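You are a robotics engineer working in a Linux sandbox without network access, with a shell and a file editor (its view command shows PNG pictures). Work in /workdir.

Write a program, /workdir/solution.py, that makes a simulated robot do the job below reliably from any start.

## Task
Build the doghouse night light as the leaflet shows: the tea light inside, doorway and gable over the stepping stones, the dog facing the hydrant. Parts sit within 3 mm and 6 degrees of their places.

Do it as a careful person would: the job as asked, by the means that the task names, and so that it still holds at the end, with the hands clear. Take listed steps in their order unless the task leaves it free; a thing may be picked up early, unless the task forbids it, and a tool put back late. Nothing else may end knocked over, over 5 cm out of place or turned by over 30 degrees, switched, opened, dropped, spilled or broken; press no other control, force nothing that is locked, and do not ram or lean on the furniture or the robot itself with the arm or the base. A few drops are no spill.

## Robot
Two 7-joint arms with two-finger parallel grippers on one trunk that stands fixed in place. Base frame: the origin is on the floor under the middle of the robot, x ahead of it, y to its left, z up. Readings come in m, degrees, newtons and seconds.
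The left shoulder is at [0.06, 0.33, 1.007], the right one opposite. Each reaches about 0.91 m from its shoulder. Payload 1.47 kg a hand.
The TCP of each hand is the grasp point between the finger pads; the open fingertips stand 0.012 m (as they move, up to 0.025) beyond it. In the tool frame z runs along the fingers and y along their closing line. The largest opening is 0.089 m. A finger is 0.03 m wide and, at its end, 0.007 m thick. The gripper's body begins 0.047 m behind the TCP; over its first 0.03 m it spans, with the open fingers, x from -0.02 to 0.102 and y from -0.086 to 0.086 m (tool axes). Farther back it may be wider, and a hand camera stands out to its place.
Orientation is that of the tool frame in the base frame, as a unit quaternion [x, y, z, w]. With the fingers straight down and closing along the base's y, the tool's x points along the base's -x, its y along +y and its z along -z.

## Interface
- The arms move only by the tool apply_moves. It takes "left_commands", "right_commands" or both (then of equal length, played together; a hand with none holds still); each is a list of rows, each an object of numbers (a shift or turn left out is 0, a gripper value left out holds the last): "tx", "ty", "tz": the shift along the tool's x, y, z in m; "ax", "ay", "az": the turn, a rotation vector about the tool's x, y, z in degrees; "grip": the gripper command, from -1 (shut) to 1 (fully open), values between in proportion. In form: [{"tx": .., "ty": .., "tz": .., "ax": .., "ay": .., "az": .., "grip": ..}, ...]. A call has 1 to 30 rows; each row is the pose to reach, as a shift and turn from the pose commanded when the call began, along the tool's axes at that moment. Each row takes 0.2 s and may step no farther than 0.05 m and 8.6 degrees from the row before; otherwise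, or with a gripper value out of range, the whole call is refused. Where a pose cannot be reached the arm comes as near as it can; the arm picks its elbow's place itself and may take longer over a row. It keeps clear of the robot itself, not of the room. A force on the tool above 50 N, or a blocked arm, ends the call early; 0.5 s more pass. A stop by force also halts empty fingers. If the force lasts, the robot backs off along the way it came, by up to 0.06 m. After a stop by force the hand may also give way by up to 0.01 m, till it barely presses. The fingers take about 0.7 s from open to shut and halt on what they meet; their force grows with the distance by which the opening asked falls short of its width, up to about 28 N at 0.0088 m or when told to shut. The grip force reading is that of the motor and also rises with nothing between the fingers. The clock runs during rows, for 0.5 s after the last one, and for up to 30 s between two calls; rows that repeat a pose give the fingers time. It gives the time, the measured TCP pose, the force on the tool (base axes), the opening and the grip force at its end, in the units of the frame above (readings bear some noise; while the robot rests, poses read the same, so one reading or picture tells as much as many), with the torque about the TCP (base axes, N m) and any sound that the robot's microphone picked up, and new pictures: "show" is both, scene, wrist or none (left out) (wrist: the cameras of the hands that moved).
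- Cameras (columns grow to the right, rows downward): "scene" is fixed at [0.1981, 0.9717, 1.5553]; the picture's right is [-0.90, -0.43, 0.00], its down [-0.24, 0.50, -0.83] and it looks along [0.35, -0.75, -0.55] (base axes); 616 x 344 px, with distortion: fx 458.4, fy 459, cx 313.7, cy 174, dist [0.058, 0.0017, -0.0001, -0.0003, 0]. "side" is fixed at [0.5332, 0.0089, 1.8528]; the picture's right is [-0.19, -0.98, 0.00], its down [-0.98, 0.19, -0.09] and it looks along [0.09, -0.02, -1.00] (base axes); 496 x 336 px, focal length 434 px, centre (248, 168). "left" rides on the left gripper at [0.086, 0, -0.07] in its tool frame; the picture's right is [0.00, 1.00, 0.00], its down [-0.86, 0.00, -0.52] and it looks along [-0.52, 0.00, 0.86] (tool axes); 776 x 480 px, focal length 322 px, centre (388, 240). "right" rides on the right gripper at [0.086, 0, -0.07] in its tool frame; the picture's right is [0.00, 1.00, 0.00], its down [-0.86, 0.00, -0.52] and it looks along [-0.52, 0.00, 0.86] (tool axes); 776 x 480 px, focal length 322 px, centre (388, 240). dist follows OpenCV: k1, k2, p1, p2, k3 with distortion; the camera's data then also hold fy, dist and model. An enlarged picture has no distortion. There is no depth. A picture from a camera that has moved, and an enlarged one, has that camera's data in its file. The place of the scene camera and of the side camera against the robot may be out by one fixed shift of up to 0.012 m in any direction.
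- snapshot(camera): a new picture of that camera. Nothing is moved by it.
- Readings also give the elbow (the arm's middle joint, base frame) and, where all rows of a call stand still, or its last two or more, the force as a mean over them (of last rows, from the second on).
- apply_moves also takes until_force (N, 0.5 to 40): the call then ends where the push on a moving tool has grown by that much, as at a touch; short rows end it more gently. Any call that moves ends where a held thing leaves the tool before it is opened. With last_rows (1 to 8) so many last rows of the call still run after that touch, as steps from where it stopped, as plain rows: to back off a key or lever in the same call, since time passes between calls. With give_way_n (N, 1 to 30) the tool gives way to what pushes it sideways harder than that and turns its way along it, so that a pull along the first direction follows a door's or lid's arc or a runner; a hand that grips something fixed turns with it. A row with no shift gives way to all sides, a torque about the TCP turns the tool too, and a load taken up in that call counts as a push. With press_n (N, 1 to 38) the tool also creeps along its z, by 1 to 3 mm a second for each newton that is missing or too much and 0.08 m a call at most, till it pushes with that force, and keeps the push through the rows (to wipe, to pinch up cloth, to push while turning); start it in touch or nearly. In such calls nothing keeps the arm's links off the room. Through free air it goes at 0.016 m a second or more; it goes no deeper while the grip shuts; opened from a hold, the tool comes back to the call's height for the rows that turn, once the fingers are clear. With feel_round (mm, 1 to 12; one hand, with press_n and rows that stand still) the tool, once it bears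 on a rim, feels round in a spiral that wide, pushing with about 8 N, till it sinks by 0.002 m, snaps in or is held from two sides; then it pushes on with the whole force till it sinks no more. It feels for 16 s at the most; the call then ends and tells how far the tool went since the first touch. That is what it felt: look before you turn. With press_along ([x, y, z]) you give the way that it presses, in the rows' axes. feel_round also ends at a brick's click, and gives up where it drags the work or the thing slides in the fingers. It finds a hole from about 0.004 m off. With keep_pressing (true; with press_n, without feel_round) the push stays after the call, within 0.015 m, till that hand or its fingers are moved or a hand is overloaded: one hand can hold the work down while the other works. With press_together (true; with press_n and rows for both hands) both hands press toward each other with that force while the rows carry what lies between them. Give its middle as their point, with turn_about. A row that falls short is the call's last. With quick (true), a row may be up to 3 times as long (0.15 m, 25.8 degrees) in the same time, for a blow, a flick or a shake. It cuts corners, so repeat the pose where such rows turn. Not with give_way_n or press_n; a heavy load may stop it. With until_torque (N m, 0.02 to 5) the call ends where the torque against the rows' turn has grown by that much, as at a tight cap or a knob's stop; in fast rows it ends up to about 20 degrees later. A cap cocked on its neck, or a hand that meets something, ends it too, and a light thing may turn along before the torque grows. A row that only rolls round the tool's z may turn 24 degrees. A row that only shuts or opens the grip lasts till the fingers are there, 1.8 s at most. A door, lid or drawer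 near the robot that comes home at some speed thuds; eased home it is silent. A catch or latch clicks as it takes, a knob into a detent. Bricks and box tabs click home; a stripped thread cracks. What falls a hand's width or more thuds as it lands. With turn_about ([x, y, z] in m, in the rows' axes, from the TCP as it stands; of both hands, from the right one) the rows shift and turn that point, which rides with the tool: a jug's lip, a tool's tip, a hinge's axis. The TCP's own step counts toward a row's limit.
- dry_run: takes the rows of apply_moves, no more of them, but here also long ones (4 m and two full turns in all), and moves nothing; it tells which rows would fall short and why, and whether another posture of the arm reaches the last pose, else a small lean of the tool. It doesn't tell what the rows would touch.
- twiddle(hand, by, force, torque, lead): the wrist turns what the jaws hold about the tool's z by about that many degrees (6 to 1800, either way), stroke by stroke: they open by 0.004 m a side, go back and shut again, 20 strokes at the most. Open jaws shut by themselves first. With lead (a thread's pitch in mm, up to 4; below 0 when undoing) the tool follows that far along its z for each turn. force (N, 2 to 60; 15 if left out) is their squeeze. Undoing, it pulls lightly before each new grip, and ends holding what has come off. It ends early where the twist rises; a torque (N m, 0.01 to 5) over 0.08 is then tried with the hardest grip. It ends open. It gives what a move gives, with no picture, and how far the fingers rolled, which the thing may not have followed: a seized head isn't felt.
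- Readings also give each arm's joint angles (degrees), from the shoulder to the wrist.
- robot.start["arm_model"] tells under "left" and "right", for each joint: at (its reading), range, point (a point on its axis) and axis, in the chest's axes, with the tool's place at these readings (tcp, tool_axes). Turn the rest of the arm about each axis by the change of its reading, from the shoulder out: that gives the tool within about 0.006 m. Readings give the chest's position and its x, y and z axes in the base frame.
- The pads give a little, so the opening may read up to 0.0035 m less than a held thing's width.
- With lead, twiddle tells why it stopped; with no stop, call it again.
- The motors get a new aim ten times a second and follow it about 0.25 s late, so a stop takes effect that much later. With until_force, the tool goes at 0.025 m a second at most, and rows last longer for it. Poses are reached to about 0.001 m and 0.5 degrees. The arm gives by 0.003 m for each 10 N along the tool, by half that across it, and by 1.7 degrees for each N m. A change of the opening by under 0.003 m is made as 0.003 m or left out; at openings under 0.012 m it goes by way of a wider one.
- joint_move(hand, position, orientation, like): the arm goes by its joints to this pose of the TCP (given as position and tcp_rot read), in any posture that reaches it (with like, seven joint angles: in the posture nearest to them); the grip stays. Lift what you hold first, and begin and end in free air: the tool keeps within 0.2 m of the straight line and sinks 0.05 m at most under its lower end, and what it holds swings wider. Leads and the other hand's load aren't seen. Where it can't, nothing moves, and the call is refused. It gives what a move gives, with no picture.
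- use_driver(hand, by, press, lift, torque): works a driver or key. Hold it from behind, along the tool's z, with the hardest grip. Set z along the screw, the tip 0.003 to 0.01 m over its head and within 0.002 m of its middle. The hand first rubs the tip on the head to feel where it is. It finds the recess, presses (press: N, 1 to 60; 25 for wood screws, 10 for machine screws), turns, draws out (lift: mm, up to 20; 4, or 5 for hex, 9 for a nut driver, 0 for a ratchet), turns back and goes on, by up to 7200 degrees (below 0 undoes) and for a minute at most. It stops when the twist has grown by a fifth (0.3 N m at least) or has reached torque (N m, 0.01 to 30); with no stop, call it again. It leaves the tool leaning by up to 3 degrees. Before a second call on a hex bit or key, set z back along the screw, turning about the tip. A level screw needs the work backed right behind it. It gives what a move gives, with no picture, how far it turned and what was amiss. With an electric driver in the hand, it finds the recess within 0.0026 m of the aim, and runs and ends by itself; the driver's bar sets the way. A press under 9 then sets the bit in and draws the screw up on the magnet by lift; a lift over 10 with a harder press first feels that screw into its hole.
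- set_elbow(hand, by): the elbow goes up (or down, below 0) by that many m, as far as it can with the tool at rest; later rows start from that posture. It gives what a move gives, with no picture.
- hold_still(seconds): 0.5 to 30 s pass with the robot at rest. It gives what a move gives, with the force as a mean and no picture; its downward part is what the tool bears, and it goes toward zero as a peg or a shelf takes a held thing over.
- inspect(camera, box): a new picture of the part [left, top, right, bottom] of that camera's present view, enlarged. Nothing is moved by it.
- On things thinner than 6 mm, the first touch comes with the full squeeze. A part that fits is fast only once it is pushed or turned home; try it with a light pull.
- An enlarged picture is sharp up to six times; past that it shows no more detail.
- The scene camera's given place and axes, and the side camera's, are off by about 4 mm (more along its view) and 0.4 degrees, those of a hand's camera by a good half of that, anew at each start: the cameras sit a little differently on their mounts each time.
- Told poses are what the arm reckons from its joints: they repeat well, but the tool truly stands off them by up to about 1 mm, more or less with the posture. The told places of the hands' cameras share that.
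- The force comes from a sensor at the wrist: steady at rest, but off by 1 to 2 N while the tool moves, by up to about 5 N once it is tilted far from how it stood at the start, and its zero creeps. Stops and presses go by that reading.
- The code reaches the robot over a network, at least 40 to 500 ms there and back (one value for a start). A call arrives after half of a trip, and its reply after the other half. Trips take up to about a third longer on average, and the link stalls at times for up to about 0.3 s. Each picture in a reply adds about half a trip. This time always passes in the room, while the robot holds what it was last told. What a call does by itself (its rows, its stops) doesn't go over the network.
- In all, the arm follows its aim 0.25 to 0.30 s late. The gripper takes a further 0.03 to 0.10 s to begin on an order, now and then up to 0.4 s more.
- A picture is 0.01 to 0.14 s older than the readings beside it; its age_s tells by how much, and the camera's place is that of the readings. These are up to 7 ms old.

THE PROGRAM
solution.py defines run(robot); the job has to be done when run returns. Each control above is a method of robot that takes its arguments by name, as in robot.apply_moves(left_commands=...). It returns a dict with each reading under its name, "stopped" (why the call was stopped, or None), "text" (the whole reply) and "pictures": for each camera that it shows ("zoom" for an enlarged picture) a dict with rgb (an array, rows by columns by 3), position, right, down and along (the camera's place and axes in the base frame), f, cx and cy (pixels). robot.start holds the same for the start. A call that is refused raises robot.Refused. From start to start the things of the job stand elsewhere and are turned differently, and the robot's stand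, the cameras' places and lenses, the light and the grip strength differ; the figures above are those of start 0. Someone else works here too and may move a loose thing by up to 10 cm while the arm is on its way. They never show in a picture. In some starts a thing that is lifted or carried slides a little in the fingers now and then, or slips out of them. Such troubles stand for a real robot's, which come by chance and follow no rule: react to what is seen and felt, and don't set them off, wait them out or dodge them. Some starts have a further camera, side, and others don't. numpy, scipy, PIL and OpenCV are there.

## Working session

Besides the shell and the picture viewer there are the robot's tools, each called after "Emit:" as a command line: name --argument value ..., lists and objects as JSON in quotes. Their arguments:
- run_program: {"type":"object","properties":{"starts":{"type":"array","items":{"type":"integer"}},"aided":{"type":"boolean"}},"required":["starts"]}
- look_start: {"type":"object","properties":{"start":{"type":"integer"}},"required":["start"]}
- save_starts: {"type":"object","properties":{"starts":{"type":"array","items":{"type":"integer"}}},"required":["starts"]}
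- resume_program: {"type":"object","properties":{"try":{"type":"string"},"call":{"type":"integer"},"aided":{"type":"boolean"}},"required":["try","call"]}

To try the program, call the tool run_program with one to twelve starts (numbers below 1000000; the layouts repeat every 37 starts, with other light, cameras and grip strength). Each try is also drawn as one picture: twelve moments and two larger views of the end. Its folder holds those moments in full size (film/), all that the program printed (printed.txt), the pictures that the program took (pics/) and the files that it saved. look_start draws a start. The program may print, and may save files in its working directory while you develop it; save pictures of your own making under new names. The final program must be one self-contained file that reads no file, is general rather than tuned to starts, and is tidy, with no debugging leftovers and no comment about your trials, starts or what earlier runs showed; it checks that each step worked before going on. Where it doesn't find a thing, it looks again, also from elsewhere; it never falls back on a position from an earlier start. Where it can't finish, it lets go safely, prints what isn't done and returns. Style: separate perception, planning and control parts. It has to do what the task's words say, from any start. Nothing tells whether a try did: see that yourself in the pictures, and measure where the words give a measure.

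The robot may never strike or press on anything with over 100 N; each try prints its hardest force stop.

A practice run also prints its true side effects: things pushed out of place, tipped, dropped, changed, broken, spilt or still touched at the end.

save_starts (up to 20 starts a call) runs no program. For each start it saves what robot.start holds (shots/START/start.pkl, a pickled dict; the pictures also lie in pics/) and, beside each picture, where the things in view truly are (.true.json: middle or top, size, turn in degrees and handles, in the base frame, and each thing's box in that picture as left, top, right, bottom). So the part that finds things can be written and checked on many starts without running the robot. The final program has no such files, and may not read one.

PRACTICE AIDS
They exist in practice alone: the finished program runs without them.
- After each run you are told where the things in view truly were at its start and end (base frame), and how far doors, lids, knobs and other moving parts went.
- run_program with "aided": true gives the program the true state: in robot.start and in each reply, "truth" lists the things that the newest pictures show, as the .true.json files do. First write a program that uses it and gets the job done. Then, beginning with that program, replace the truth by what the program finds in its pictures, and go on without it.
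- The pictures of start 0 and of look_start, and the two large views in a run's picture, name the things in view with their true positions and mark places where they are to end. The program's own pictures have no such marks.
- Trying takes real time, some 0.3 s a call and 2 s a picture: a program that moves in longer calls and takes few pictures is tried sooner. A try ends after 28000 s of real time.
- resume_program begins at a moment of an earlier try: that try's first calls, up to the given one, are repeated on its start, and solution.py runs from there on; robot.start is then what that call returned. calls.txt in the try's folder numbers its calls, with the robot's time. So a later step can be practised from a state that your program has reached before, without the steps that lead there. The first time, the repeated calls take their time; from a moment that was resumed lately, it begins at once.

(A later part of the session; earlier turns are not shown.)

```bash
cd /workdir && cat src/e_scene.py dev.py lg.sh
```

```text
# ======================================================================
# Perception: what is known of the table
# ======================================================================

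CONVINCING, DOUBTFUL = 0.43, 0.27
CAMERA_SLACK = slack(0.8 * MM, 0.1)
SEATED_SLACK = slack((0.3 * MM, 0.3 * MM, 0.2 * MM), (0.12, 0.12, 1.5))


class Scene:
    def __init__(self, plate):
        self.plate = plate
        self.tray = Body(tray_shape(), plate.T @ TRAY_FROM_PLATE)
        self.table = Body(table_shape(), self.tray.T)
        sheet = leaflet_shape()
        room = np.vstack([carry(at(x, -20, TABLE_TOP, yaw), sheet.corners) for x in (185, 250) for yaw in (-15, 15)])
        self.leaflet = Body(Shape([(room / MM, "white")], spacing=20.0), self.tray.T)
        self.clutter = []
        self.parts = [Part(kind.shape, None, kind) for kind, _, _ in STEPS]
        self.racks = [Seat(kind, self.tray, T, depth * MM) for kind, T, depth in RACK_SEATS]
        self.seats = [Seat(kind, plate, T, depth * MM) for kind, T, depth in STEPS]
        roof = next(part for part in self.parts if part.kind is ROOF)
        sign = next(seat for seat in self.seats if seat.kind is BONE)
        sign.host, sign.local = roof, at(0, 0, 53)
        self.built = {}
        self.held = None
        self.rng = np.random.default_rng(0)
        self._fill_racks()

    @property
    def ground(self):
        return [self.table, self.tray, self.plate]

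    @property
    def open_seats(self):
        return [seat for seat in self.seats if seat not in self.built]

    def placed(self, *but):
        """The parts whose places are known, but for these and the one in a hand."""
        return [p for p in self.parts if p.T is not None and p is not self.held and p not in but]

    def loose(self, *but):
        return [part for part in self.placed(*but) if part not in self.built.values()]

    def built_in(self, seats):
        return [self.built[seat] for seat in seats if seat in self.built]

    def strays(self):
        """The loose parts that lie on the plate, or were dropped so near it that the building may shut them in."""
        def beyond_rim(part):
            x, y, _ = carry(inverse(self.plate.T), part.middle)
            return self.plate.shape.distance(np.array([(x, y, -MM)]))[0]

        return [part for part in self.loose()
                if beyond_rim(part) < (0.09 if part.dropped and not self.seat_of(part).depth else 0)]

    def obstacles(self, *but):
        return [*self.ground, self.leaflet, *self.clutter, *self.placed(*but)]

    def evidence(self, views, *but):
        standing = self.placed(*but) + [p for p in [self.held] if p and p not in but]
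        return [Evidence(view, self.ground, standing, [self.leaflet, *self.clutter]) for view in views]

    def grid(self, x, y, heights, step, on=None):
        """Points over a stretch of the table, which is given in millimetres on the tray or on another body."""
        axes = [np.linspace(low, high, round((high - low) / step) + 1) for low, high in (x, y)]
        return carry((on or self.tray).T, np.stack(np.meshgrid(*axes, heights), -1).reshape(-1, 3) * MM)

    def seats_for(self, part):
        """The seats that are there for a part's kind, but for those that other parts are in."""
        seats = [s for s in self.racks + self.seats if s.kind is part.kind and s.host.T is not None]
        return [s for s in seats if not any(s.engages(p.T) for p in self.placed(part))]

    def seat_of(self, part):
        """The seat that a part is in, or else one that stands for the place where it lies."""
        depth = next((seat.depth for seat in self.seats_for(part) if seat.engages(part.T)), 0.0)
        return Seat(part.kind, part, np.eye(4), depth)

    def guides(self, seat):
        """The posts in whose grooves a wall or a fence runs."""
        posts = [p for p in self.built.values() if p.kind in POSTS]
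        ends = carry(seat.T, np.outer((-HALF, HALF), X) * MM)
        found = [p for end in ends for p in posts if np.linalg.norm(p.T[:3, 3] - end) < 5 * MM]
        return found if len(found) == 2 and seat.depth > 0.02 else []

    def true_pose(self, seat):
        """The pose for a part in a seat; between posts it follows their grooves as they stand."""
        posts = self.guides(seat)
        if not posts:
            return seat.T
        mouths = []
        for post, side in zip(posts, (1, -1)):
            inward = np.round(side * seat.T[:3, 0] @ post.T[:3, :3])
            mouths.append(carry(inverse(seat.T) @ post.T, 7 * MM * inward + post.shape.high[2] * Z))
        return seat.T @ shift(*np.mean(mouths, 0)[:2]) @ turn(Z, heading(mouths[1] - mouths[0]))

    def calibrate(self, views):
        """Fits plate, tray and racked parts to the first views; gives each hand's camera error and colour cast."""
        mounts, level = slack((3 * MM, 3 * MM, 5 * MM), 0.35), slack(8 * MM, (0.05, 0.05, 1))
        fit = Fit(views, {self.plate: level}, mount_slack=mounts).run((12, 8, 5, 3))
        self.tray.T = self.plate.T @ TRAY_FROM_PLATE
        for each, reaches in ((None, (6, 4, 3, 2, 1.5)), (slack(0.7 * MM, 0.1), (1.3, 1.0, 0.8))):
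            fit = Fit(views, {self.plate: level, self.tray: level}, (), self._fill_racks(), each, mounts).go_on_from(fit)
            fit.run(reaches)
        self.table.T = self.tray.T
        casts = {hand: colour_cast([v for v in views if v.hand == hand], [self.plate, self.tray])
                 for hand in {view.hand for view in views}}
        for view in views:
            view.cast = casts[view.hand]
        self.leaflet = fit_leaflet(views, self.tray) or self.leaflet
        self.review(views, self._fill_racks(), slack(0.5 * MM, 1))
        return {hand: (fit.twist(hand), cast) for hand, cast in casts.items()}

    def _fill_racks(self):
        spare = list(self.parts)
        for kind, T in RACKED:
            part = next(part for part in spare if part.kind is kind)
            part.T, part.studied = self.tray.T @ T, True
            spare.remove(part)
        return self.placed()

    def anchors(self, *but):
        return [self.plate, self.tray, *(part for part in self.built.values() if part not in but)]

    def anchor(self, views):
        """Sets the cameras of views right by the plate, the tray and what is built; gives that fit."""
        others = [part for part in self.parts if part.T is not None]
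        return Fit(views, {}, self.anchors(), others, view_slack=CAMERA_SLACK).run((2, 1.3, 0.8, 0.6))

    def refit(self, views, cameras, free, reaches=(2, 1.2, 0.8, 0.5)):
        """Fits parts together with the cameras, going on from an anchoring fit."""
        others = [part for part in self.parts if part.T is not None]
        Fit(views, free, self.anchors(*free), others, view_slack=CAMERA_SLACK).go_on_from(cameras).run(reaches)

    def credit(self, views, part):
        return credit(self.evidence(views, part), part, self.obstacles(part))

    def forget(self, part):
        part.last_seen, part.T, part.studied, part.sought = part.T, None, False, False

    def review(self, views, parts, give=slack(MM, 2)):
        """Refits the parts that show in the views, and forgets those that are not where they were; gives these."""
        gone = []
        for part in parts:
            others = self.obstacles(part)
            if edge_support(views, part, others)[1] > 1.8 * part.shape.radius:
                trial = Body(part.shape, part.T)
                Fit(views, {trial: give}, others=others).run((2, 1.2, 0.8, 0.6))
                if credit(self.evidence(views, part), trial, others, enough=2) > DOUBTFUL:
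                    part.T = trial.T
                else:
                    gone.append(part)
        for part in gone:
            self.forget(part)
        return gone

    def confirm(self, view, part):
        """Fits a camera together with a part and its neighbours; tells whether all are still where they were."""
        nearby = [other for other in self.loose() if other.distance(part.middle[None])[0] < 0.06]
        self.refit([view], self.anchor([view]), dict.fromkeys([part, *nearby], slack(0.5 * MM, 0.7)))
        return not self.review([view], nearby)

    def search_all(self, views, points, parts):
        for part in parts:
            self.search(views, points, part)

    def search(self, views, points, part):
        """Looks for a part: where it was, at points where its colour shows, and in the house and the yard."""
        evidence, others, seats = self.evidence(views, part), self.obstacles(part), self.seats_for(part)
        fits = [] if part.last_seen is None else [best_fit(evidence, part.shape, [part.last_seen], others, seats)]

        def spots():
            free = points[np.min([other.distance(points) for other in others], 0) > MM]
            yield from itertools.islice(likely_spots(evidence, part.shape, free), 8)
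            if self.built:
                yield from self.grid((-12, 12), (-100, 20), (15, 45, 80), 30, self.plate)
            yield from [body.middle for _, body in fits[:3]] * 3

        for spot in spots():
            if fits and fits[0][0] > 1.25 * CONVINCING:
                break
            fits.append(fit_at(evidence, part.kind, spot, others, seats, self.rng))
            fits.sort(key=lambda fit: -fit[0])
        if fits and fits[0][0] > CONVINCING:
            part.put(fits[0][1].T)

    def study(self, views, part):
        """Settles the pose of a part from close views, or forgets the part if it is not there."""
        cameras = self.anchor(views)
        self.refit(views, cameras, {part: slack(3 * MM, 6)}, (3, 2, 1.2, 0.8))
        evidence, others, seats = self.evidence(views, part), self.obstacles(part), self.seats_for(part)
        starts = [part.T @ turn(Z, a) for a in part.kind.twirls or (0,)]
        best, body = max(best_fit(evidence, part.shape, starts, others, seats, (2, 1.2, 0.8, 0.6)),
                         fit_at(evidence, part.kind, part.middle, others, seats, self.rng), key=lambda fit: fit[0])
        if best < CONVINCING:
            return self.forget(part)
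        part.put(body.T)
        part.studied = True
        for seat in self.open_seats:
            if seat in seats and np.less(seat.misfit(part.T), (5 * MM, 10)).all():
                home = self.pose_at_home(views, part, seat)
                if home is not None:
                    part.T, self.built[seat] = home, part

    def pose_at_home(self, views, part, seat):
        """The pose of a part in its seat; None if the views refute it, or clearly favour a pose that is not home."""
        evidence, others = self.evidence(views, part), self.obstacles(part)
        home, free = Body(part.shape, seat.nearest(part.T)), Body(part.shape, part.T)
        Fit(views, {home: slack(0.5 * MM, 1)}, others=others).run((1.5, 1.2, 0.8, 0.5))
        Fit(views, {free: slack(1.5 * MM, 3)}, others=others).run((3, 2, 1.2, 0.8, 0.5))
        fits = [(credit(evidence, body, others, enough=3) + bonus, body.T) for body, bonus in ((home, 0.1), (free, 0))]
        best, T = max(fits, key=lambda fit: fit[0])
        return T if best > DOUBTFUL + 0.05 and seat.holds(T) else None

    def locate_held(self, views, cameras, tool, seat):
        """Fits the held part, and the posts that are to guide it; tells whether it is found."""
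        part, expected = self.held, self.held.T
        closing = np.abs(tool[:3, 1] @ part.T[:3, :3]) > 0.95
        flat = closing.any() and part.kind.folds in (2, 4)
        give = slack(np.where(closing, 0.6 * MM, 2 * MM), np.where(closing | (not flat), 3, 0.5))
        self.refit(views, cameras, {part: give, **{post: SEATED_SLACK for post in self.guides(seat)}})
        best, fitted = self.credit(views, part) + 0.04, part.T
        slid = climb(self.evidence(views, part), part.shape, poses_in_jaws(tool, expected, self.rng), self.rng)
        for T in distinct([fitted, *slid], part.kind)[1:4]:
            part.T = T
            self.refit(views, cameras, {part: slack(2 * MM, 4)})
            best, fitted = max((best, fitted), (self.credit(views, part), part.T), key=lambda fit: fit[0])
        part.T = fitted
        self.refit(views, cameras, {part: give}, (0.8, 0.5))
        if part.kind.folds == ROUND:
            part.T = moved(align(expected[:3, 2], part.T[:3, 2]) @ pose(rotation=expected[:3, :3]), part.T[:3, 3])
        if best < DOUBTFUL:
            part.T = expected
        return best >= DOUBTFUL

    def follow_plate(self, views, guesses=()):
        """Finds the plate anew if it has slid on the mat, and takes along what is built; tells whether it has."""
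        others = [part for part in self.parts if part.T is not None]
        best, length = edge_support(views, self.plate, others)
        if best > 0.6 or length < 0.3:
            return False
        found, eyes = None, [view.T for view in views]
        for T in [self.plate.T, *guesses]:
            trial = Body(self.plate.shape, T)
            Fit(views, {trial: slack((5 * MM, 5 * MM, 0.1 * MM), (0.02, 0.02, 3))}, [self.tray], others,
                CAMERA_SLACK).run((8, 5, 3, 2, 1.2, 0.8, 0.6))
            support = edge_support(views, trial, others)[0]
            if support > max(best + 0.12, 0.55):
                best, found = support, trial.T @ inverse(self.plate.T)
            for view, eye in zip(views, eyes):
                view.T = eye
        for body in [self.plate, *self.built.values()] if found is not None else []:
            body.T = found @ body.T
        return found is not None

    def audit(self, views):
        """Checks what is built against views; parts that show and are not home any more count as loose."""
        self.anchor(views)
        if self.follow_plate(views, (plate.T for plate in map(fit_plate, views) if plate)):
            self.anchor(views)
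        for seat, part in list(self.built.items()):
            shows = edge_support(views, part, self.obstacles(part))[1] > 5 * part.shape.radius
            if shows and self.pose_at_home(views, part, seat) is None:
                self.unbuild(part)

    def unbuild(self, part):
        part.studied = False
        self.built = {seat: other for seat, other in self.built.items() if other is not part}

    def check_seated(self, views, part, seat):
        """Fits a part that was just put into a seat, and tells whether it is home."""
        cameras = self.anchor(views)
        self.refit(views, cameras, {part: slack(1.5 * MM, 3)}, (3, 2, 1.2, 0.8, 0.5))
        part.studied = self.credit(views, part) > DOUBTFUL and seat.holds(part.T)
        if part.studied and part.kind in POSTS:
            part.T = moved(align(part.T[:3, 2], Z) @ pose(rotation=part.T[:3, :3]), seat.T[:3, 3])
            self.refit(views, cameras, {part: SEATED_SLACK}, (1.0, 0.6, 0.5))
        return part.studied
exec(open('/workdir/tools.py').read())
import time,json,glob,os
for _f in ('e_find','e_scene','f_robot','g_motion','h_plan','i_arm'): exec(open(f'/workdir/src/{_f}.py').read())
def survey_views(n):
    d=load(f'/workdir/data/s{n}.pkl'); vs=[]
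    for v in d['views']:
        pic=dict(v,rgb=cv2.imdecode(v['rgb'],1))
        w=View(pic,v['T'],v['side'],[Body(hand_shape(v['opening'],True),v['tool'])]); w.rec=v; vs.append(w)
    return vs,d['K']
def truth(n):
    out=[]
    for f in glob.glob(f'/workdir/shots/{n%37}/pics/*.true.json'):
        j=json.load(open(f)); j=j if isinstance(j,list) else j['things']
        for t in j:
            if not any(t['name']==o['name'] and np.allclose(t['centre'],o['centre']) for o in out): out.append(t)
    return out
S=dict(plate=plate_shape(),tray=tray_shape(),post=post_shape(66,'bark'),wall=wall_shape(),door=doorway_shape(),fence=fence_shape(),bone=bone_shape())
def calibrated(n):
    vs,K=survey_views(n); c=load(f'/workdir/data/c{n}.pkl')
    for v,T in zip(vs,c['cams']): v.T=v.told=T
    return vs,Body(S['plate'],c['plate']),Body(S['tray'],c['tray']),[Body(S[k],T) for k,T in c['parts']]
S.update(fpost=post_shape(36,'wood'),roof=roof_shape(),dog=dog_shape(),tea=tea_light_shape(),hydrant=hydrant_shape(),tree=tree_shape(),leaflet=leaflet_shape())
STARTS=sorted(int(os.path.basename(f)[1:-4]) for f in glob.glob('/workdir/data/s*.pkl'))

from types import SimpleNamespace as NS
def fake_arms(n=0):
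    r=NS(start=load(f'/workdir/shots/{n%37}/start.pkl')); arms=[Arm(r,'left'),Arm(r,'right')]
    for a in arms: a.q=a.home_q; a.told=a.home
    arms[0].partner,arms[1].partner=arms[1],arms[0]
    return arms
KN=dict(roof=ROOF,tea=TEA_LIGHT,tree=TREE,hydrant=HYDRANT,dog=DOG,fpost=FENCE_POST)
def offline_scene(n):
    c=load(f'/workdir/data/c{n}.pkl'); sc=Scene(Body(S['plate'],c['plate'])); sc._fill_racks(); sc.leaflet=Body(S['leaflet'],load(f'/workdir/data/l{n}.pkl'))
    for k,T in load(f'/workdir/data/p{n}.pkl'): next(p for p in sc.parts if p.kind is KN[k] and p.T is None).put(T)
    return sc
exec(open('/workdir/src/j_build.py').read())
def tw(v): return f"({' '.join(f'{x*1e3:.2f}' for x in v[:3])} | {' '.join(f'{x:.2f}' for x in np.degrees(v[3:]))})"
def off_seat(seat, T): return min((twist_between(seat.T @ S_, T) for S_ in seat.kind.symmetries), key=lambda t: np.linalg.norm(t[3:]))
class Run:
    def __init__(s,name):
        s.dir=sorted(glob.glob(f'/workdir/runs/{name}*'))[-1] if not os.path.isdir(f'/workdir/runs/{name}') else f'/workdir/runs/{name}'
        s.rec=load(s.dir+('/rec2.pkl' if os.path.exists(s.dir+'/rec2.pkl') else '/rec.pkl')); s.snaps=s.rec['snaps']
        s.files=sorted(glob.glob(s.dir+'/pics/*zoom.png'),key=lambda f:int(f.split('/')[-1].split('_')[0]))
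    def find(s,call,tag=None): return next(x for x in s.snaps if x['call']==call and tag in(None,x['tag']))
    def view(s,v):
        w=View(dict(v,rgb=cv2.imread(s.files[v['n']])[:,:,::-1].copy()),v['told'],v['side'],[Body(_hand_shape(*k),T) for k,T in v['screens'] if k],v['cast']); w.T=v['T']; w.info=v; return w
    def restore(s,x,tag=None):
        if not isinstance(x,dict): x=s.find(x,tag)
        sc=Scene(Body(S['plate'],x['plate'])); sc.tray.T=sc.table.T=x['tray']
        if x['leaflet'] is not None: sc.leaflet=Body(S['leaflet'],x['leaflet'])
        for p,(T,st,ls) in zip(sc.parts,x['parts']): p.T,p.studied,p.last_seen=T,st,ls
        sc.held=None if x['held'] is None else sc.parts[x['held']]; sc.built={sc.seats[a]:sc.parts[b] for a,b in x['built'].items()}
        def dec(a):
            return {'part':lambda:sc.parts[a[1]],'seat':lambda:(sc.seats+sc.racks)[a[1]],'place':lambda:Seat(sc.parts[a[1]].kind,sc.tray,a[2],0.0),'list':lambda:[dec(b) for b in a[1]],'points':lambda:a[1:],'raw':lambda:a[1]}[a[0]]()
        return sc,[s.view(v) for v in x['views']],[dec(a) for a in x['args']]
def crop(v,b,bodies,others,size=300,k=1.25):
    s=size/2/(b.shape.radius*k*v.f/v.project(b.middle)[1]); s=min(s,4); p=(v.project(b.middle)[0]*s).astype(int); h=size//2
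    im=np.pad(draw(v,bodies,others,s=s),((h,h),(h,h),(0,0))); p=np.clip(p,0,np.array(im.shape[1::-1])-size); return im[p[1]:p[1]+size,p[0]:p[0]+size]
#!/bin/bash
# lg.sh RUN FROM TO [regex]
sed -e 's/the force on the tool.*//' -e "s/cams.*//" -e 's/; the commanded pose.*//' runs/$1/log.txt | awk -v a=${2:-0} -v b=${3:-99999} '{c=substr($1,2)+0} c>=a && c<=b' | grep -E "${4:-TAKE|TROUBLE|DROP|AUDIT|PLATE|study|search|SET DOWN|plan|seated False|elbow|unfold|REFUSED|Trace|Error}" | cut -c1-${W:-190}
```

```bash
cd /workdir && ls runs/016_start20 && W=200 ./lg.sh 016_start20 0 9999 | tail -60
```

```text
calls.txt
film
film.png
log.txt
pics
printed.txt
rec.pkl
solution.py
[40 146s] study fence post 2 [127, -504, -6] tilt 0 moved 0.7 0deg credit 0.84
[44 159s] study roof 2 [183, -372, 1] tilt 3 moved 0.3 0deg credit 0.93
[48 171s] study tree 2 [34, -480, 10] tilt 1 moved 0.4 1deg credit 0.90
[52 182s] study dog 2 [-184, 225, -8] tilt 2 moved 0.7 3deg credit 0.69
[57 203s] study hydrant 2 [177, -142, -7] tilt 0 moved 0.4 60deg credit 0.84
[57 203s] TAKE tea light right at [-122, -242, 1] w38 lean 1/0 cost 5.2 -> seat [-2, 3, -4]
[74 243s] TAKE house post right at [95, -195, 23] w18 lean 15/15 cost 3.5 -> seat [35, 40, 0]
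[92 289s] TAKE house post right at [95, -246, 22] w18 lean 0/0 cost 2.8 -> seat [-40, 40, 0]
[112 338s] TAKE house post right at [95, -296, 22] w18 lean 0/0 cost 2.9 -> seat [35, -35, 0]
[120 362s]    elbow left [-25. -52.  83. 160. -52.  15.  40.] -> [ -1. -12.  60. 156. -86.  52.  58.]
[129 377s] TAKE house post right at [95, -346, 22] w18 lean 1/0 cost 3.0 -> seat [-40, -35, 0]
[146 424s] TAKE window wall left at [90, 150, 15] w5 lean 0/0 cost 3.4 -> seat [35, 2, 0]
[149 436s]    elbow left [-34. -30.  97. 145. -65.  39.  49.] -> [-51. -11. 116. 144. -78.  56.  56.]
[151 443s]    unfold left True [-54.  35. 137. 146. -82. 100.  37.]
[168 487s] TAKE window wall left at [90, 245, 15] w5 lean 0/0 cost 2.7 -> seat [-2, 40, 0]
[186 539s] TAKE window wall left at [90, 340, 15] w5 lean 0/0 cost 2.8 -> seat [-3, -35, 0]
[204 590s] TAKE doorway wall left at [5, 150, 15] w5 lean 0/0 cost 2.6 -> seat [-40, 3, 0]
[212 616s] DROP doorway wall at [561.  58. 891.]
[216 618s] TROUBLE it slipped out of the jaws
[222 634s] search 1s [('doorway wall', ([-39, 3, 33], 0, np.float64(0.91)))]
[229 662s] study doorway wall 2 [-40, 3, 33] tilt 1 moved 0.3 1deg credit 0.92
[236 687s] AUDIT 3 of 9 unbuilt [] 2.7s
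[236 687s] search 0s []
[236 687s] TAKE fence post left at [98, -97, 5] w18 lean 15/15 cost 3.7 -> seat [35, -110, 0]
[253 728s] TAKE fence post right at [127, -504, -6] w18 lean 0/0 cost 3.8 -> seat [-40, -110, 0]
[261 755s] DROP fence post at [ 641. -214.  875.]
[264 761s] TROUBLE the right arm was stopped on its way: the held thing left the tool (practice)
[270 778s] search 1s [('fence post', ([11, -297, -11], 91, np.float64(0.78)))]
[274 791s] study fence post 2 [11, -297, -11] tilt 90 moved 0.4 0deg credit 0.93
[280 808s] AUDIT 3 of 10 unbuilt [] 2.6s
[280 808s] search 0s []
[280 808s] TAKE fence post right at [11, -297, -11] w18 lean 30/60 cost 14.5 -> seat [-40, -110, 0]
[297 853s] TAKE picket fence right at [-85, 150, -1] w5 lean 0/0 cost 3.4 -> seat [35, -73, 0]
[317 912s] TAKE picket fence left at [5, 245, -1] w5 lean 0/0 cost 3.1 -> seat [-40, -72, 0]
[336 970s] TAKE picket fence left at [5, 340, -1] w5 lean 0/0 cost 3.2 -> seat [-3, -110, 0]
[354 1023s]    elbow left [  6.  55.  51.  71. -42.  72.  55.] -> [ 21.  45.  22.  72. -17.  65.  44.]
[363 1056s] AUDIT 3 of 14 unbuilt [] 4.2s
[363 1056s] search 0s []
[363 1056s]    plan 1s False
[363 1056s] TROUBLE no roof can be brought to its place
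[367 1074s] study roof 2 [183, -372, 0] tilt 3 moved 0.3 0deg credit 0.91
[373 1094s] AUDIT 3 of 14 unbuilt [] 3.9s
[373 1094s] search 0s []
[373 1094s]    plan 1s False
[373 1094s] TROUBLE no roof can be brought to its place
[377 1110s] study roof 2 [183, -372, 0] tilt 3 moved 0.4 0deg credit 0.90
[384 1134s] AUDIT 3 of 14 unbuilt [] 4.2s
[384 1134s] search 0s []
[384 1134s]    plan 1s False
[384 1134s] TROUBLE no roof can be brought to its place
[388 1150s] study roof 2 [183, -372, 1] tilt 3 moved 0.3 0deg credit 0.90
[395 1181s] AUDIT 3 of 14 unbuilt [] 3.7s
[395 1181s] search 0s []
[395 1181s]    plan 1s False
[395 1181s] TROUBLE no roof can be brought to its place
[399 1198s] study roof 2 [183, -373, -1] tilt 3 moved 1.3 0deg credit 0.88
[405 1215s] AUDIT 3 of 14 unbuilt [] 3.8s
[405 1215s] search 0s []
[405 1215s]    plan 1s False
[405 1215s] TROUBLE no roof can be brought to its place
```

View /workdir/runs/016_start20/film.png

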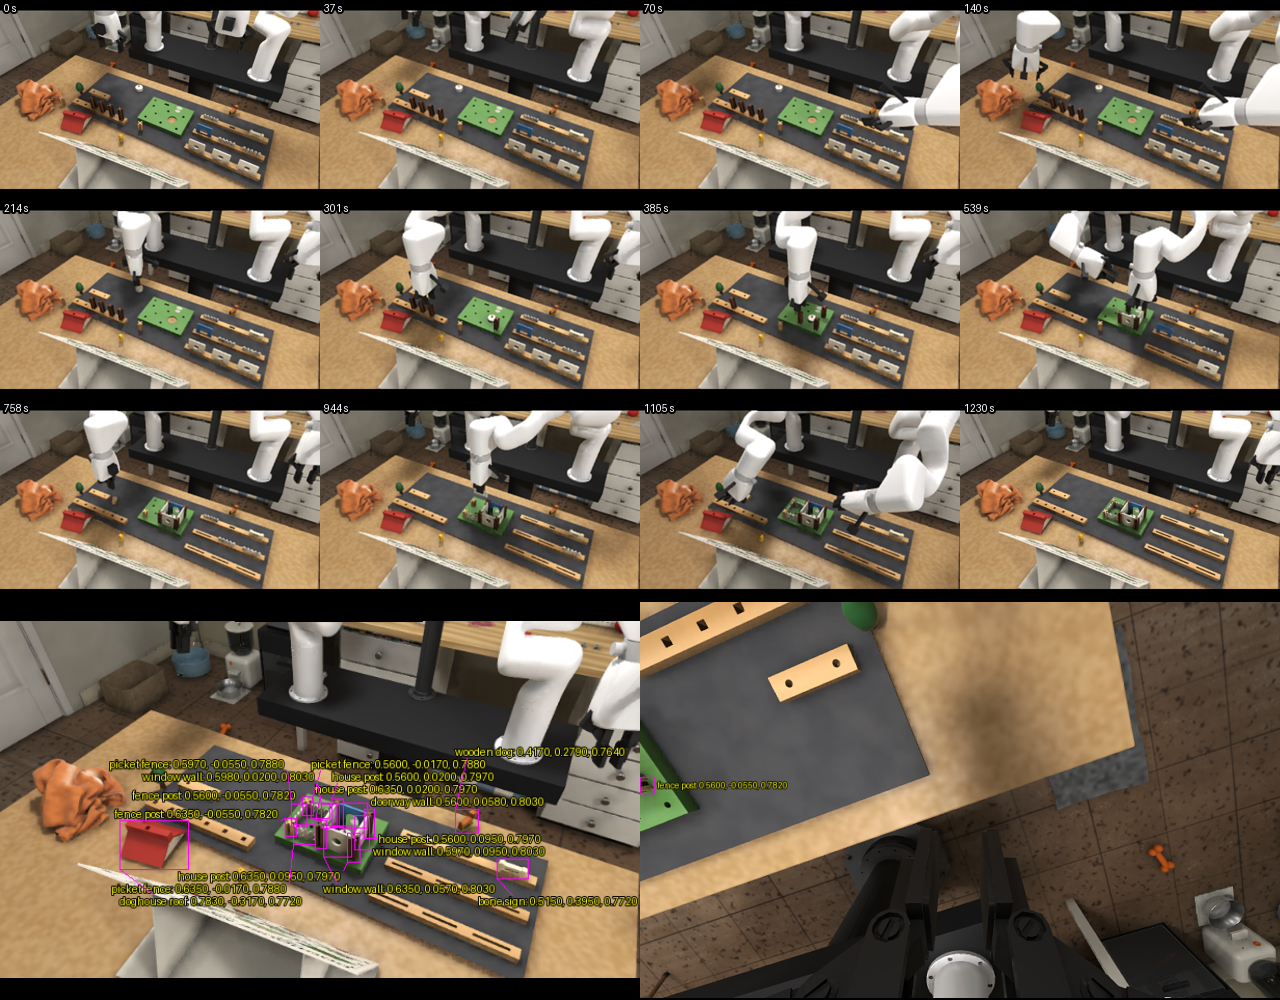

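```bash
cd /workdir && cat src/g_motion.py src/f_robot.py
```

```text
# ======================================================================
# Planning: clearance, paths and viewpoints
# ======================================================================

LINK_SPHERES = 9
SAFE_HEIGHT = PLATE_HEIGHT + 50 * MM


def pokes(a, b, margin):
    """Whether an edge or a corner of body a comes within margin of body b."""
    return b.touches(carry(a.T, a.shape.probes), margin).any()


def collides(body, obstacles, margin):
    """Whether a body comes within margin of any of the obstacles."""
    if not obstacles:
        return False
    reach = body.distance(np.array([o.middle for o in obstacles])) - margin
    near = [o for o, r in zip(obstacles, reach) if r < o.shape.radius]
    return any(pokes(body, o, margin) or pokes(o, body, margin) for o in near)


def arms_clear(arm, q, other_q, margin):
    """For each posture of an arm, whether it clears all these postures of the other arm."""
    centres, radii = arm.chain.spheres(q)
    theirs, their_radii = arm.partner.chain.spheres(other_q)
    apart = np.linalg.norm(centres[:, :, None, None] - theirs, axis=-1) - their_radii - radii[:, None, None]
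    return apart.min((1, 2, 3)) > margin


def off_stand(arm, q):
    """For each posture, whether the hand clears the arm's own column and the robot's stand."""
    hand = arm.chain.spheres(q)[0][:, LINK_SPHERES - 1:]
    off_column = np.linalg.norm(hand[..., :2] - arm.chain.shoulder[:2], axis=-1).min(1) > 0.17
    return off_column & ((hand[..., 0] > 0.27) | (hand[..., 2] > 0.88)).all(1)


def links_clear(arm, q, obstacles):
    """For each posture, whether the arm's links clear the room."""
    centres, radii = arm.chain.spheres(q)
    centres, radii = centres[:, 3:LINK_SPHERES], radii[3:LINK_SPHERES]
    room = np.min([o.distance(centres.reshape(-1, 3)) for o in obstacles], 0)
    return (room.reshape(len(q), -1) > radii + 0.005).all(1) & off_stand(arm, q)


def hand_clear(arm, T, obstacles, margin, floor=0.0):
    """Whether the hand and its load, with the tool at T, keep off the obstacles and above a height."""
    bodies = [Body(hand_shape(arm.opening), T)] + ([Body(arm.load.shape, T @ arm.grasp)] if arm.load else [])
    return not any(body.bottom < floor or collides(body, obstacles, margin) for body in bodies)


def joint_line(arm, q0, q1):
    """Postures between two, so close that the hand sweeps about a centimetre from one to the next."""
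    coarse = arm.chain.spheres(np.linspace(q0, q1, 9))[0]
    sweep = np.linalg.norm(np.diff(coarse, axis=0), axis=2).max(1).sum()
    return np.linspace(q0, q1, int(sweep / 0.012) + 2)


def raised_postures(arm, T, q):
    """Postures that hold the tool above T, drawn back where the arm's reach asks for it."""
    back = unit((arm.chain.shoulder - T[:3, 3]) * (1, 1, 0))
    found = []
    for height in (0.03, 0.06, 0.11, 0.19):
        options, met = arm.chain.solve([moved(T, height * (Z + k * back)) for k in (0, 0.3, 0.7)], near=q)
        found += list(options[met][:1])
    return found


def travel_cost(q0, q1):
    """Roughly the seconds that a move between postures takes."""
    return np.linalg.norm((np.asarray(q1) - q0) * (2.2, 2.2, 1.0, 1.8, 1.3, 1.3, 1.4), axis=-1)


def plan_path(arm, goal, goal_q, obstacles):
    """Postures from the present one to goal_q, or None. Away from its ends the hand keeps high and wide."""
    ups, downs = raised_postures(arm, arm.T, arm.q), raised_postures(arm, goal, goal_q)
    drawn_in = [np.r_[q[0], arm.home_q[1:]] for q in (arm.q, goal_q)]
    routes = [[arm.q, *up, *via, *down, goal_q] for via in ([], [arm.home_q], drawn_in[:1], drawn_in[1:], drawn_in)
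              for up in [[]] + [[q] for q in ups] for down in [[]] + [[q] for q in downs]]
    routes.sort(key=lambda route: sum(travel_cost(a, b) + 0.2 for a, b in zip(route, route[1:])))
    ends = arm.chain.spheres(np.array([arm.q, goal_q]))[0][:, LINK_SPHERES:, :2]
    other_q = arm.partner.q[None]
    apart = min(0.025, 0.9 * max(m for m in np.arange(-0.1, 0.03, 0.005)
                                 if m < -0.09 or arms_clear(arm, arm.q[None], other_q, m)[0]))
    legs = {}

    def is_clear(q):
        if not (arms_clear(arm, q, other_q, apart) & links_clear(arm, q, obstacles)).all():
            return False
        hand = arm.chain.spheres(q)[0][:, None, LINK_SPHERES:, :2]
        aside = np.linalg.norm(hand - ends, axis=3).max(2).min(1)
        margins = np.minimum(0.3 * aside - MM, 0.02)
        floors = SAFE_HEIGHT + np.minimum(aside - 0.11, 0)
        return all(hand_clear(arm, T, obstacles, margin, floor)
                   for T, margin, floor in zip(arm.chain.forward(q)[0], margins, floors))

    def leg(a, b):
        if (id(a), id(b)) not in legs:
            q = joint_line(arm, a, b)[1:]
            legs[id(a), id(b)] = q if is_clear(q) else None
        return legs[id(a), id(b)]

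    for route in routes:
        if all(leg(a, b) is not None for a, b in zip(route, route[1:])):
            return np.vstack([leg(a, b) for a, b in zip(route, route[1:])])
    return None


def strain(q):
    """How awkward postures are: near a straight wrist, a straight or folded elbow, or a joint's end."""
    q = np.degrees(q)
    over = [25 - q[:, 5], np.abs(q[:, 4]) - 55, np.abs(q[:, 6]) - 125, 48 - q[:, 3], q[:, 3] - 155]
    return np.maximum(over, 0).sum(0) / 10


@dataclass
class Outlook:
    """A wish for a picture: of these points, from about this far and steep, from another side than before.

    axis: a line along which it is best to look, if there is one.
    """
    points: np.ndarray
    distance: float
    elevations: tuple
    earlier_eyes: list = field(default_factory=list)
    axis: np.ndarray = None

    def merits(self, eyes, occluders):
        """For each place of a camera: how many of the points it sees, and from how new a side."""
        target = self.points.mean(0)
        rays = unit(target - eyes)
        hidden = [np.any([body.hides(eye, self.points) for body in occluders], 0).mean() for eye in eyes]
        merit = (1 - np.array(hidden)) ** 1.5 + 0.01
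        for eye in self.earlier_eyes:
            merit *= 1.01 - np.exp(-np.sum(np.cross(rays, unit(target - eye)) ** 2, 1) / 0.35)
        return merit if self.axis is None else merit * (0.25 + np.abs(rays @ self.axis))

    def framing(self, cameras):
        """For each pose of a camera: the worth of its distance, and the share of points beside the fingers."""
        local = (self.points - cameras[:, None, :3, 3]) @ cameras[:, :3, :3]
        across, down = np.moveaxis(local[..., :2] / np.maximum(local[..., 2:], 1e-3), -1, 0)
        framed = ((np.abs(across) < 1.1) & (down > -0.7) & (down < 0.16)).mean(1)
        scale = np.linalg.norm(local.mean(1), axis=1) / self.distance
        return np.interp(scale, (0.6, 0.8, 1.0, 1.25, 1.55, 2.2), (0, 0.9, 1.0, 0.88, 0.7, 0)) * framed ** 2

    def viewpoints(self, arms, occluders):
        """Arms, tool poses and postures from which the picture can be taken, best first."""
        target = self.points.mean(0)
        rays = np.array([direction(a, e) for e in self.elevations for a in range(0, 360, 20)])
        merit = self.merits(target - self.distance * rays, occluders)
        top = merit.max()
        right = unit(np.cross(rays, Z))
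        upright = np.array([pose(target, np.column_stack([r, np.cross(a, r), a])) for r, a in zip(right, rays)])
        aims = np.array([shift(z=-scale * self.distance) @ turn(Z, roll) @ turn(X, -lift)
                         for scale in (0.8, 1.0, 1.25, 1.55) for roll in range(0, 360, 45) for lift in (4, 16, 27)])
        cameras = (upright[:, None] @ aims).reshape(-1, 4, 4)
        worth = np.repeat(merit, len(aims)) * self.framing(cameras) / top
        keep = np.argsort(-worth)[:3500]
        tools, options = cameras[keep] @ inverse(CAMERA_IN_TOOL), []
        for arm in arms:
            q, met = arm.chain.solve(tools)
            score = worth[keep] - 0.04 * (travel_cost(arm.q, q) + strain(q))
            options += [(score[i], arm, tools[i], q[i]) for i in np.flatnonzero(met & (q[:, 5] > 0.1))]
            eye = arm.camera[None, :3, 3]
            if angle_between(target - eye[0], -Z) > 82 - max(self.elevations):
                stay = self.merits(eye, occluders) * self.framing(arm.camera[None]) / top
                options.append((stay[0] + 0.03, arm, arm.T, arm.q))
        return [option[1:] for option in sorted(options, key=lambda option: -option[0]) if option[0] > -0.1]


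# ======================================================================
# The robot's own shape and kinematics
# ======================================================================

MAX_OPENING = 88.5 * MM
CAMERA_IN_TOOL = pose((0.086, 0, -0.07)) @ turn(Y, -31.18) @ turn(Z, 90)


def fingertip(opening):
    """How far the fingertips stand beyond the TCP: they swing on links 55 mm long."""
    return np.sqrt((55 * MM) ** 2 - (opening / 2 - 8 * MM) ** 2) - 29.5 * MM


def finger_pieces(opening_mm, swell=0.0):
    w, tip = opening_mm / 2, fingertip(opening_mm * MM) / MM
    pivot = tip - 45.5
    knee = [np.interp(w, (2, 11, 22, 44.4), v) for v in ((56, 64, 73, 87), (-39, -43, -49, -67))]
    face = [(s * (x + swell), z + swell) for s in (1, -1) for x, z in ((13, tip), (15, tip - 2), (15, tip - 43))]
    link = [(w + 19, pivot + 2), (w + 36, pivot - 11), knee, (50, -85), (w + 10, pivot - 8)]
    finger = [slab(face, (w - swell / 3, w + 7.5 + swell)),
              box(9 + swell, (w + 7, w + 14 + swell), (tip - 43, tip - 7 + swell)),
              np.vstack([box(15 + swell, (w + 1.5, w + 19 + swell), (pivot - 6, pivot + 7 + swell)),
                         box(14, (12, 27), (-76, -75))]),
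              np.array([(x, y, z) for y, z in link for x in (-8 - swell, 8 + swell)])]
    return [(piece * (1, s, 1), "mat") for s in (1, -1) for piece in finger]


@functools.lru_cache(maxsize=None)
def _hand_shape(opening_mm, as_screen):
    if as_screen:
        return Shape(finger_pieces(opening_mm, swell=1.5), spacing=20.0)
    casing = [np.vstack([box(24, 50, (-48, -46)), box(38, 50, (-150, -120))]),
              box((-60, -30), 18, (-119, -77)), box(40, (-54, 40), (-182, -150)),
              lathe((45, -290), (42, -182), corners=8),
              carry(turn(Y, -31.18), box(14, 14, (-27, 1))) + (86, 0, -70),
              np.vstack([box((36, 38), 6, (-126, -112)), box((84, 90), 6, (-92, -84))])]
    return Shape(finger_pieces(opening_mm) + [(piece, "mat") for piece in casing], spacing=5.0)


def hand_shape(opening, as_screen=False):
    """The gripper at an opening; as a screen, only its fingers, a little too large."""
    return _hand_shape(int(round(np.clip(opening, 0, MAX_OPENING) / MM)), as_screen)


class Chain:
    """Kinematics of one arm, for many postures at a time."""

    def __init__(self, model, chest):
        self.rest = np.radians(model["at"])
        self.limits = np.radians(model["range"])
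        self.points = carry(chest, np.array(model["point"]))
        self.axes = unit(np.array(model["axis"]) @ chest[:3, :3].T)
        axes = Rotation.from_matrix(np.array(model["tool_axes"]).T).as_matrix()
        self.tool = chest @ pose(model["tcp"], axes)
        self.shoulder = self.points[0]

    def forward(self, q):
        """Tool poses, and a point on each joint's axis and that axis."""
        n = len(q)
        R, t = np.tile(np.eye(3), (n, 1, 1)), np.zeros((n, 3))
        points, axes = np.empty((n, 7, 3)), np.empty((n, 7, 3))
        for j in range(7):
            points[:, j], axes[:, j] = R @ self.points[j] + t, R @ self.axes[j]
            K = np.cross(np.eye(3), self.axes[j])
            a = (q[:, j] - self.rest[j])[:, None, None]
            R = R @ (np.eye(3) + np.sin(a) * K + (1 - np.cos(a)) * (K @ K))
            t = points[:, j] - R @ self.points[j]
        T = np.tile(np.eye(4), (n, 1, 1))
        T[:, :3, :3], T[:, :3, 3] = R @ self.tool[:3, :3], R @ self.tool[:3, 3] + t
        return T, points, axes

    def solve(self, targets, near=None):
        """Postures for an array of tool poses, elbow up or near a given one, and which are met."""
        targets = np.asarray(targets)
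        q = self._guess(targets) if near is None else np.tile(near, (len(targets), 1))
        met = np.zeros(len(q), bool)
        busy = np.flatnonzero(np.linalg.norm(targets[:, :3, 3] - 0.247 * targets[:, :3, 2]
                                             - self.shoulder, axis=1) < 0.725)
        for _ in range(30):
            if not len(busy):
                break
            step, error = self._descend(q[busy], targets[busy], relax=near is None)
            q[busy] += step
            q[:, :6] = np.clip(q[:, :6], self.limits[:6, 0] + 0.1, self.limits[:6, 1] - 0.1)
            q[:, 3] = np.maximum(q[:, 3], np.radians(30))
            met[busy] = error < 0.7 * MM
            busy = busy[(error > 0.05 * MM) | (np.abs(step).max(1) > 0.01)]
        if near is None:
            q[:, 6] = (q[:, 6] + np.pi) % (2 * np.pi) - np.pi
        return q, met & (np.abs(q[:, 6]) < self.limits[6, 1] - (0.2 if near is None else 0.03))

    def spheres(self, q):
        """Centres (for each posture) and radii of spheres that cover the arm and the hand."""
        T, points, axes = self.forward(q)
        elbow, wrist, flange = points[:, 3], points[:, 4], points[:, 6]
        forearm = axes[:, 4] * np.sum((elbow - wrist) * axes[:, 4], 1, keepdims=True)
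        cover = [(points[:, 0] + k * (elbow - points[:, 0]), 0.075) for k in (0, 0.33, 0.67, 1)]
        cover += [(wrist + k * forearm, 0.06) for k in (0.8, 0.6, 0.4, 0.2)]
        cover += [(wrist, 0.075), (flange - 0.09 * T[:, :3, 2], 0.06), (flange - 0.03 * T[:, :3, 2], 0.06)]
        cover += [(T[:, :3, 3] + T[:, :3, :3] @ p, r) for p, r in (
            ((0, 0, -0.11), 0.065), ((0, 0.04, -0.055), 0.05), ((0, -0.04, -0.055), 0.05),
            ((0, 0.03, 0), 0.035), ((0, -0.03, 0), 0.035), ((0.088, 0, -0.082), 0.028))]
        return np.stack([c for c, _ in cover], 1), np.array([r for _, r in cover])

    def _guess(self, targets):
        reach = targets[:, :3, 3] - 0.2 * targets[:, :3, 2] - self.shoulder
        q = np.tile(np.radians([0.0, 15, 0, 105, 0, 60, 0]), (len(targets), 1))
        q[:, 0] = np.arctan2(reach[:, 1], reach[:, 0]) * np.sign(self.axes[0, 2])
        T, _, axes = self.forward(q)
        swing = np.cross(T[:, :3, 2], targets[:, :3, 2])
        swing = unit(swing) * np.arccos(np.clip(np.sum(T[:, :3, 2] * targets[:, :3, 2], 1), -1, 1))[:, None]
        wanted = Rotation.from_rotvec(-swing).apply(targets[:, :3, 0].copy())
        q[:, 6] = np.arctan2(np.sum(np.cross(T[:, :3, 0], wanted) * axes[:, 6], 1),
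                             np.sum(T[:, :3, 0] * wanted, 1))
        return q

    def _descend(self, q, targets, relax):
        T, points, axes = self.forward(q)
        spin = rotvec(targets[:, :3, :3] @ T[:, :3, :3].transpose(0, 2, 1))
        error = np.hstack([targets[:, :3, 3] - T[:, :3, 3], 0.3 * spin])
        J = np.concatenate([np.cross(axes, T[:, None, :3, 3] - points), 0.3 * axes], 2)
        drift = np.zeros_like(q)
        if relax:
            drift[:, 2] = -0.5 * q[:, 2]
        rest = error - np.einsum("nj,njk->nk", drift, J)
        gram = J.transpose(0, 2, 1) @ J + 1e-4 * np.eye(6)
        step = drift + (J @ np.linalg.solve(gram, rest[..., None]))[..., 0]
        step *= np.minimum(1, 0.4 / np.maximum(np.abs(step).max(1, keepdims=True), 1e-9))
        return step, np.linalg.norm(error, axis=1)
```

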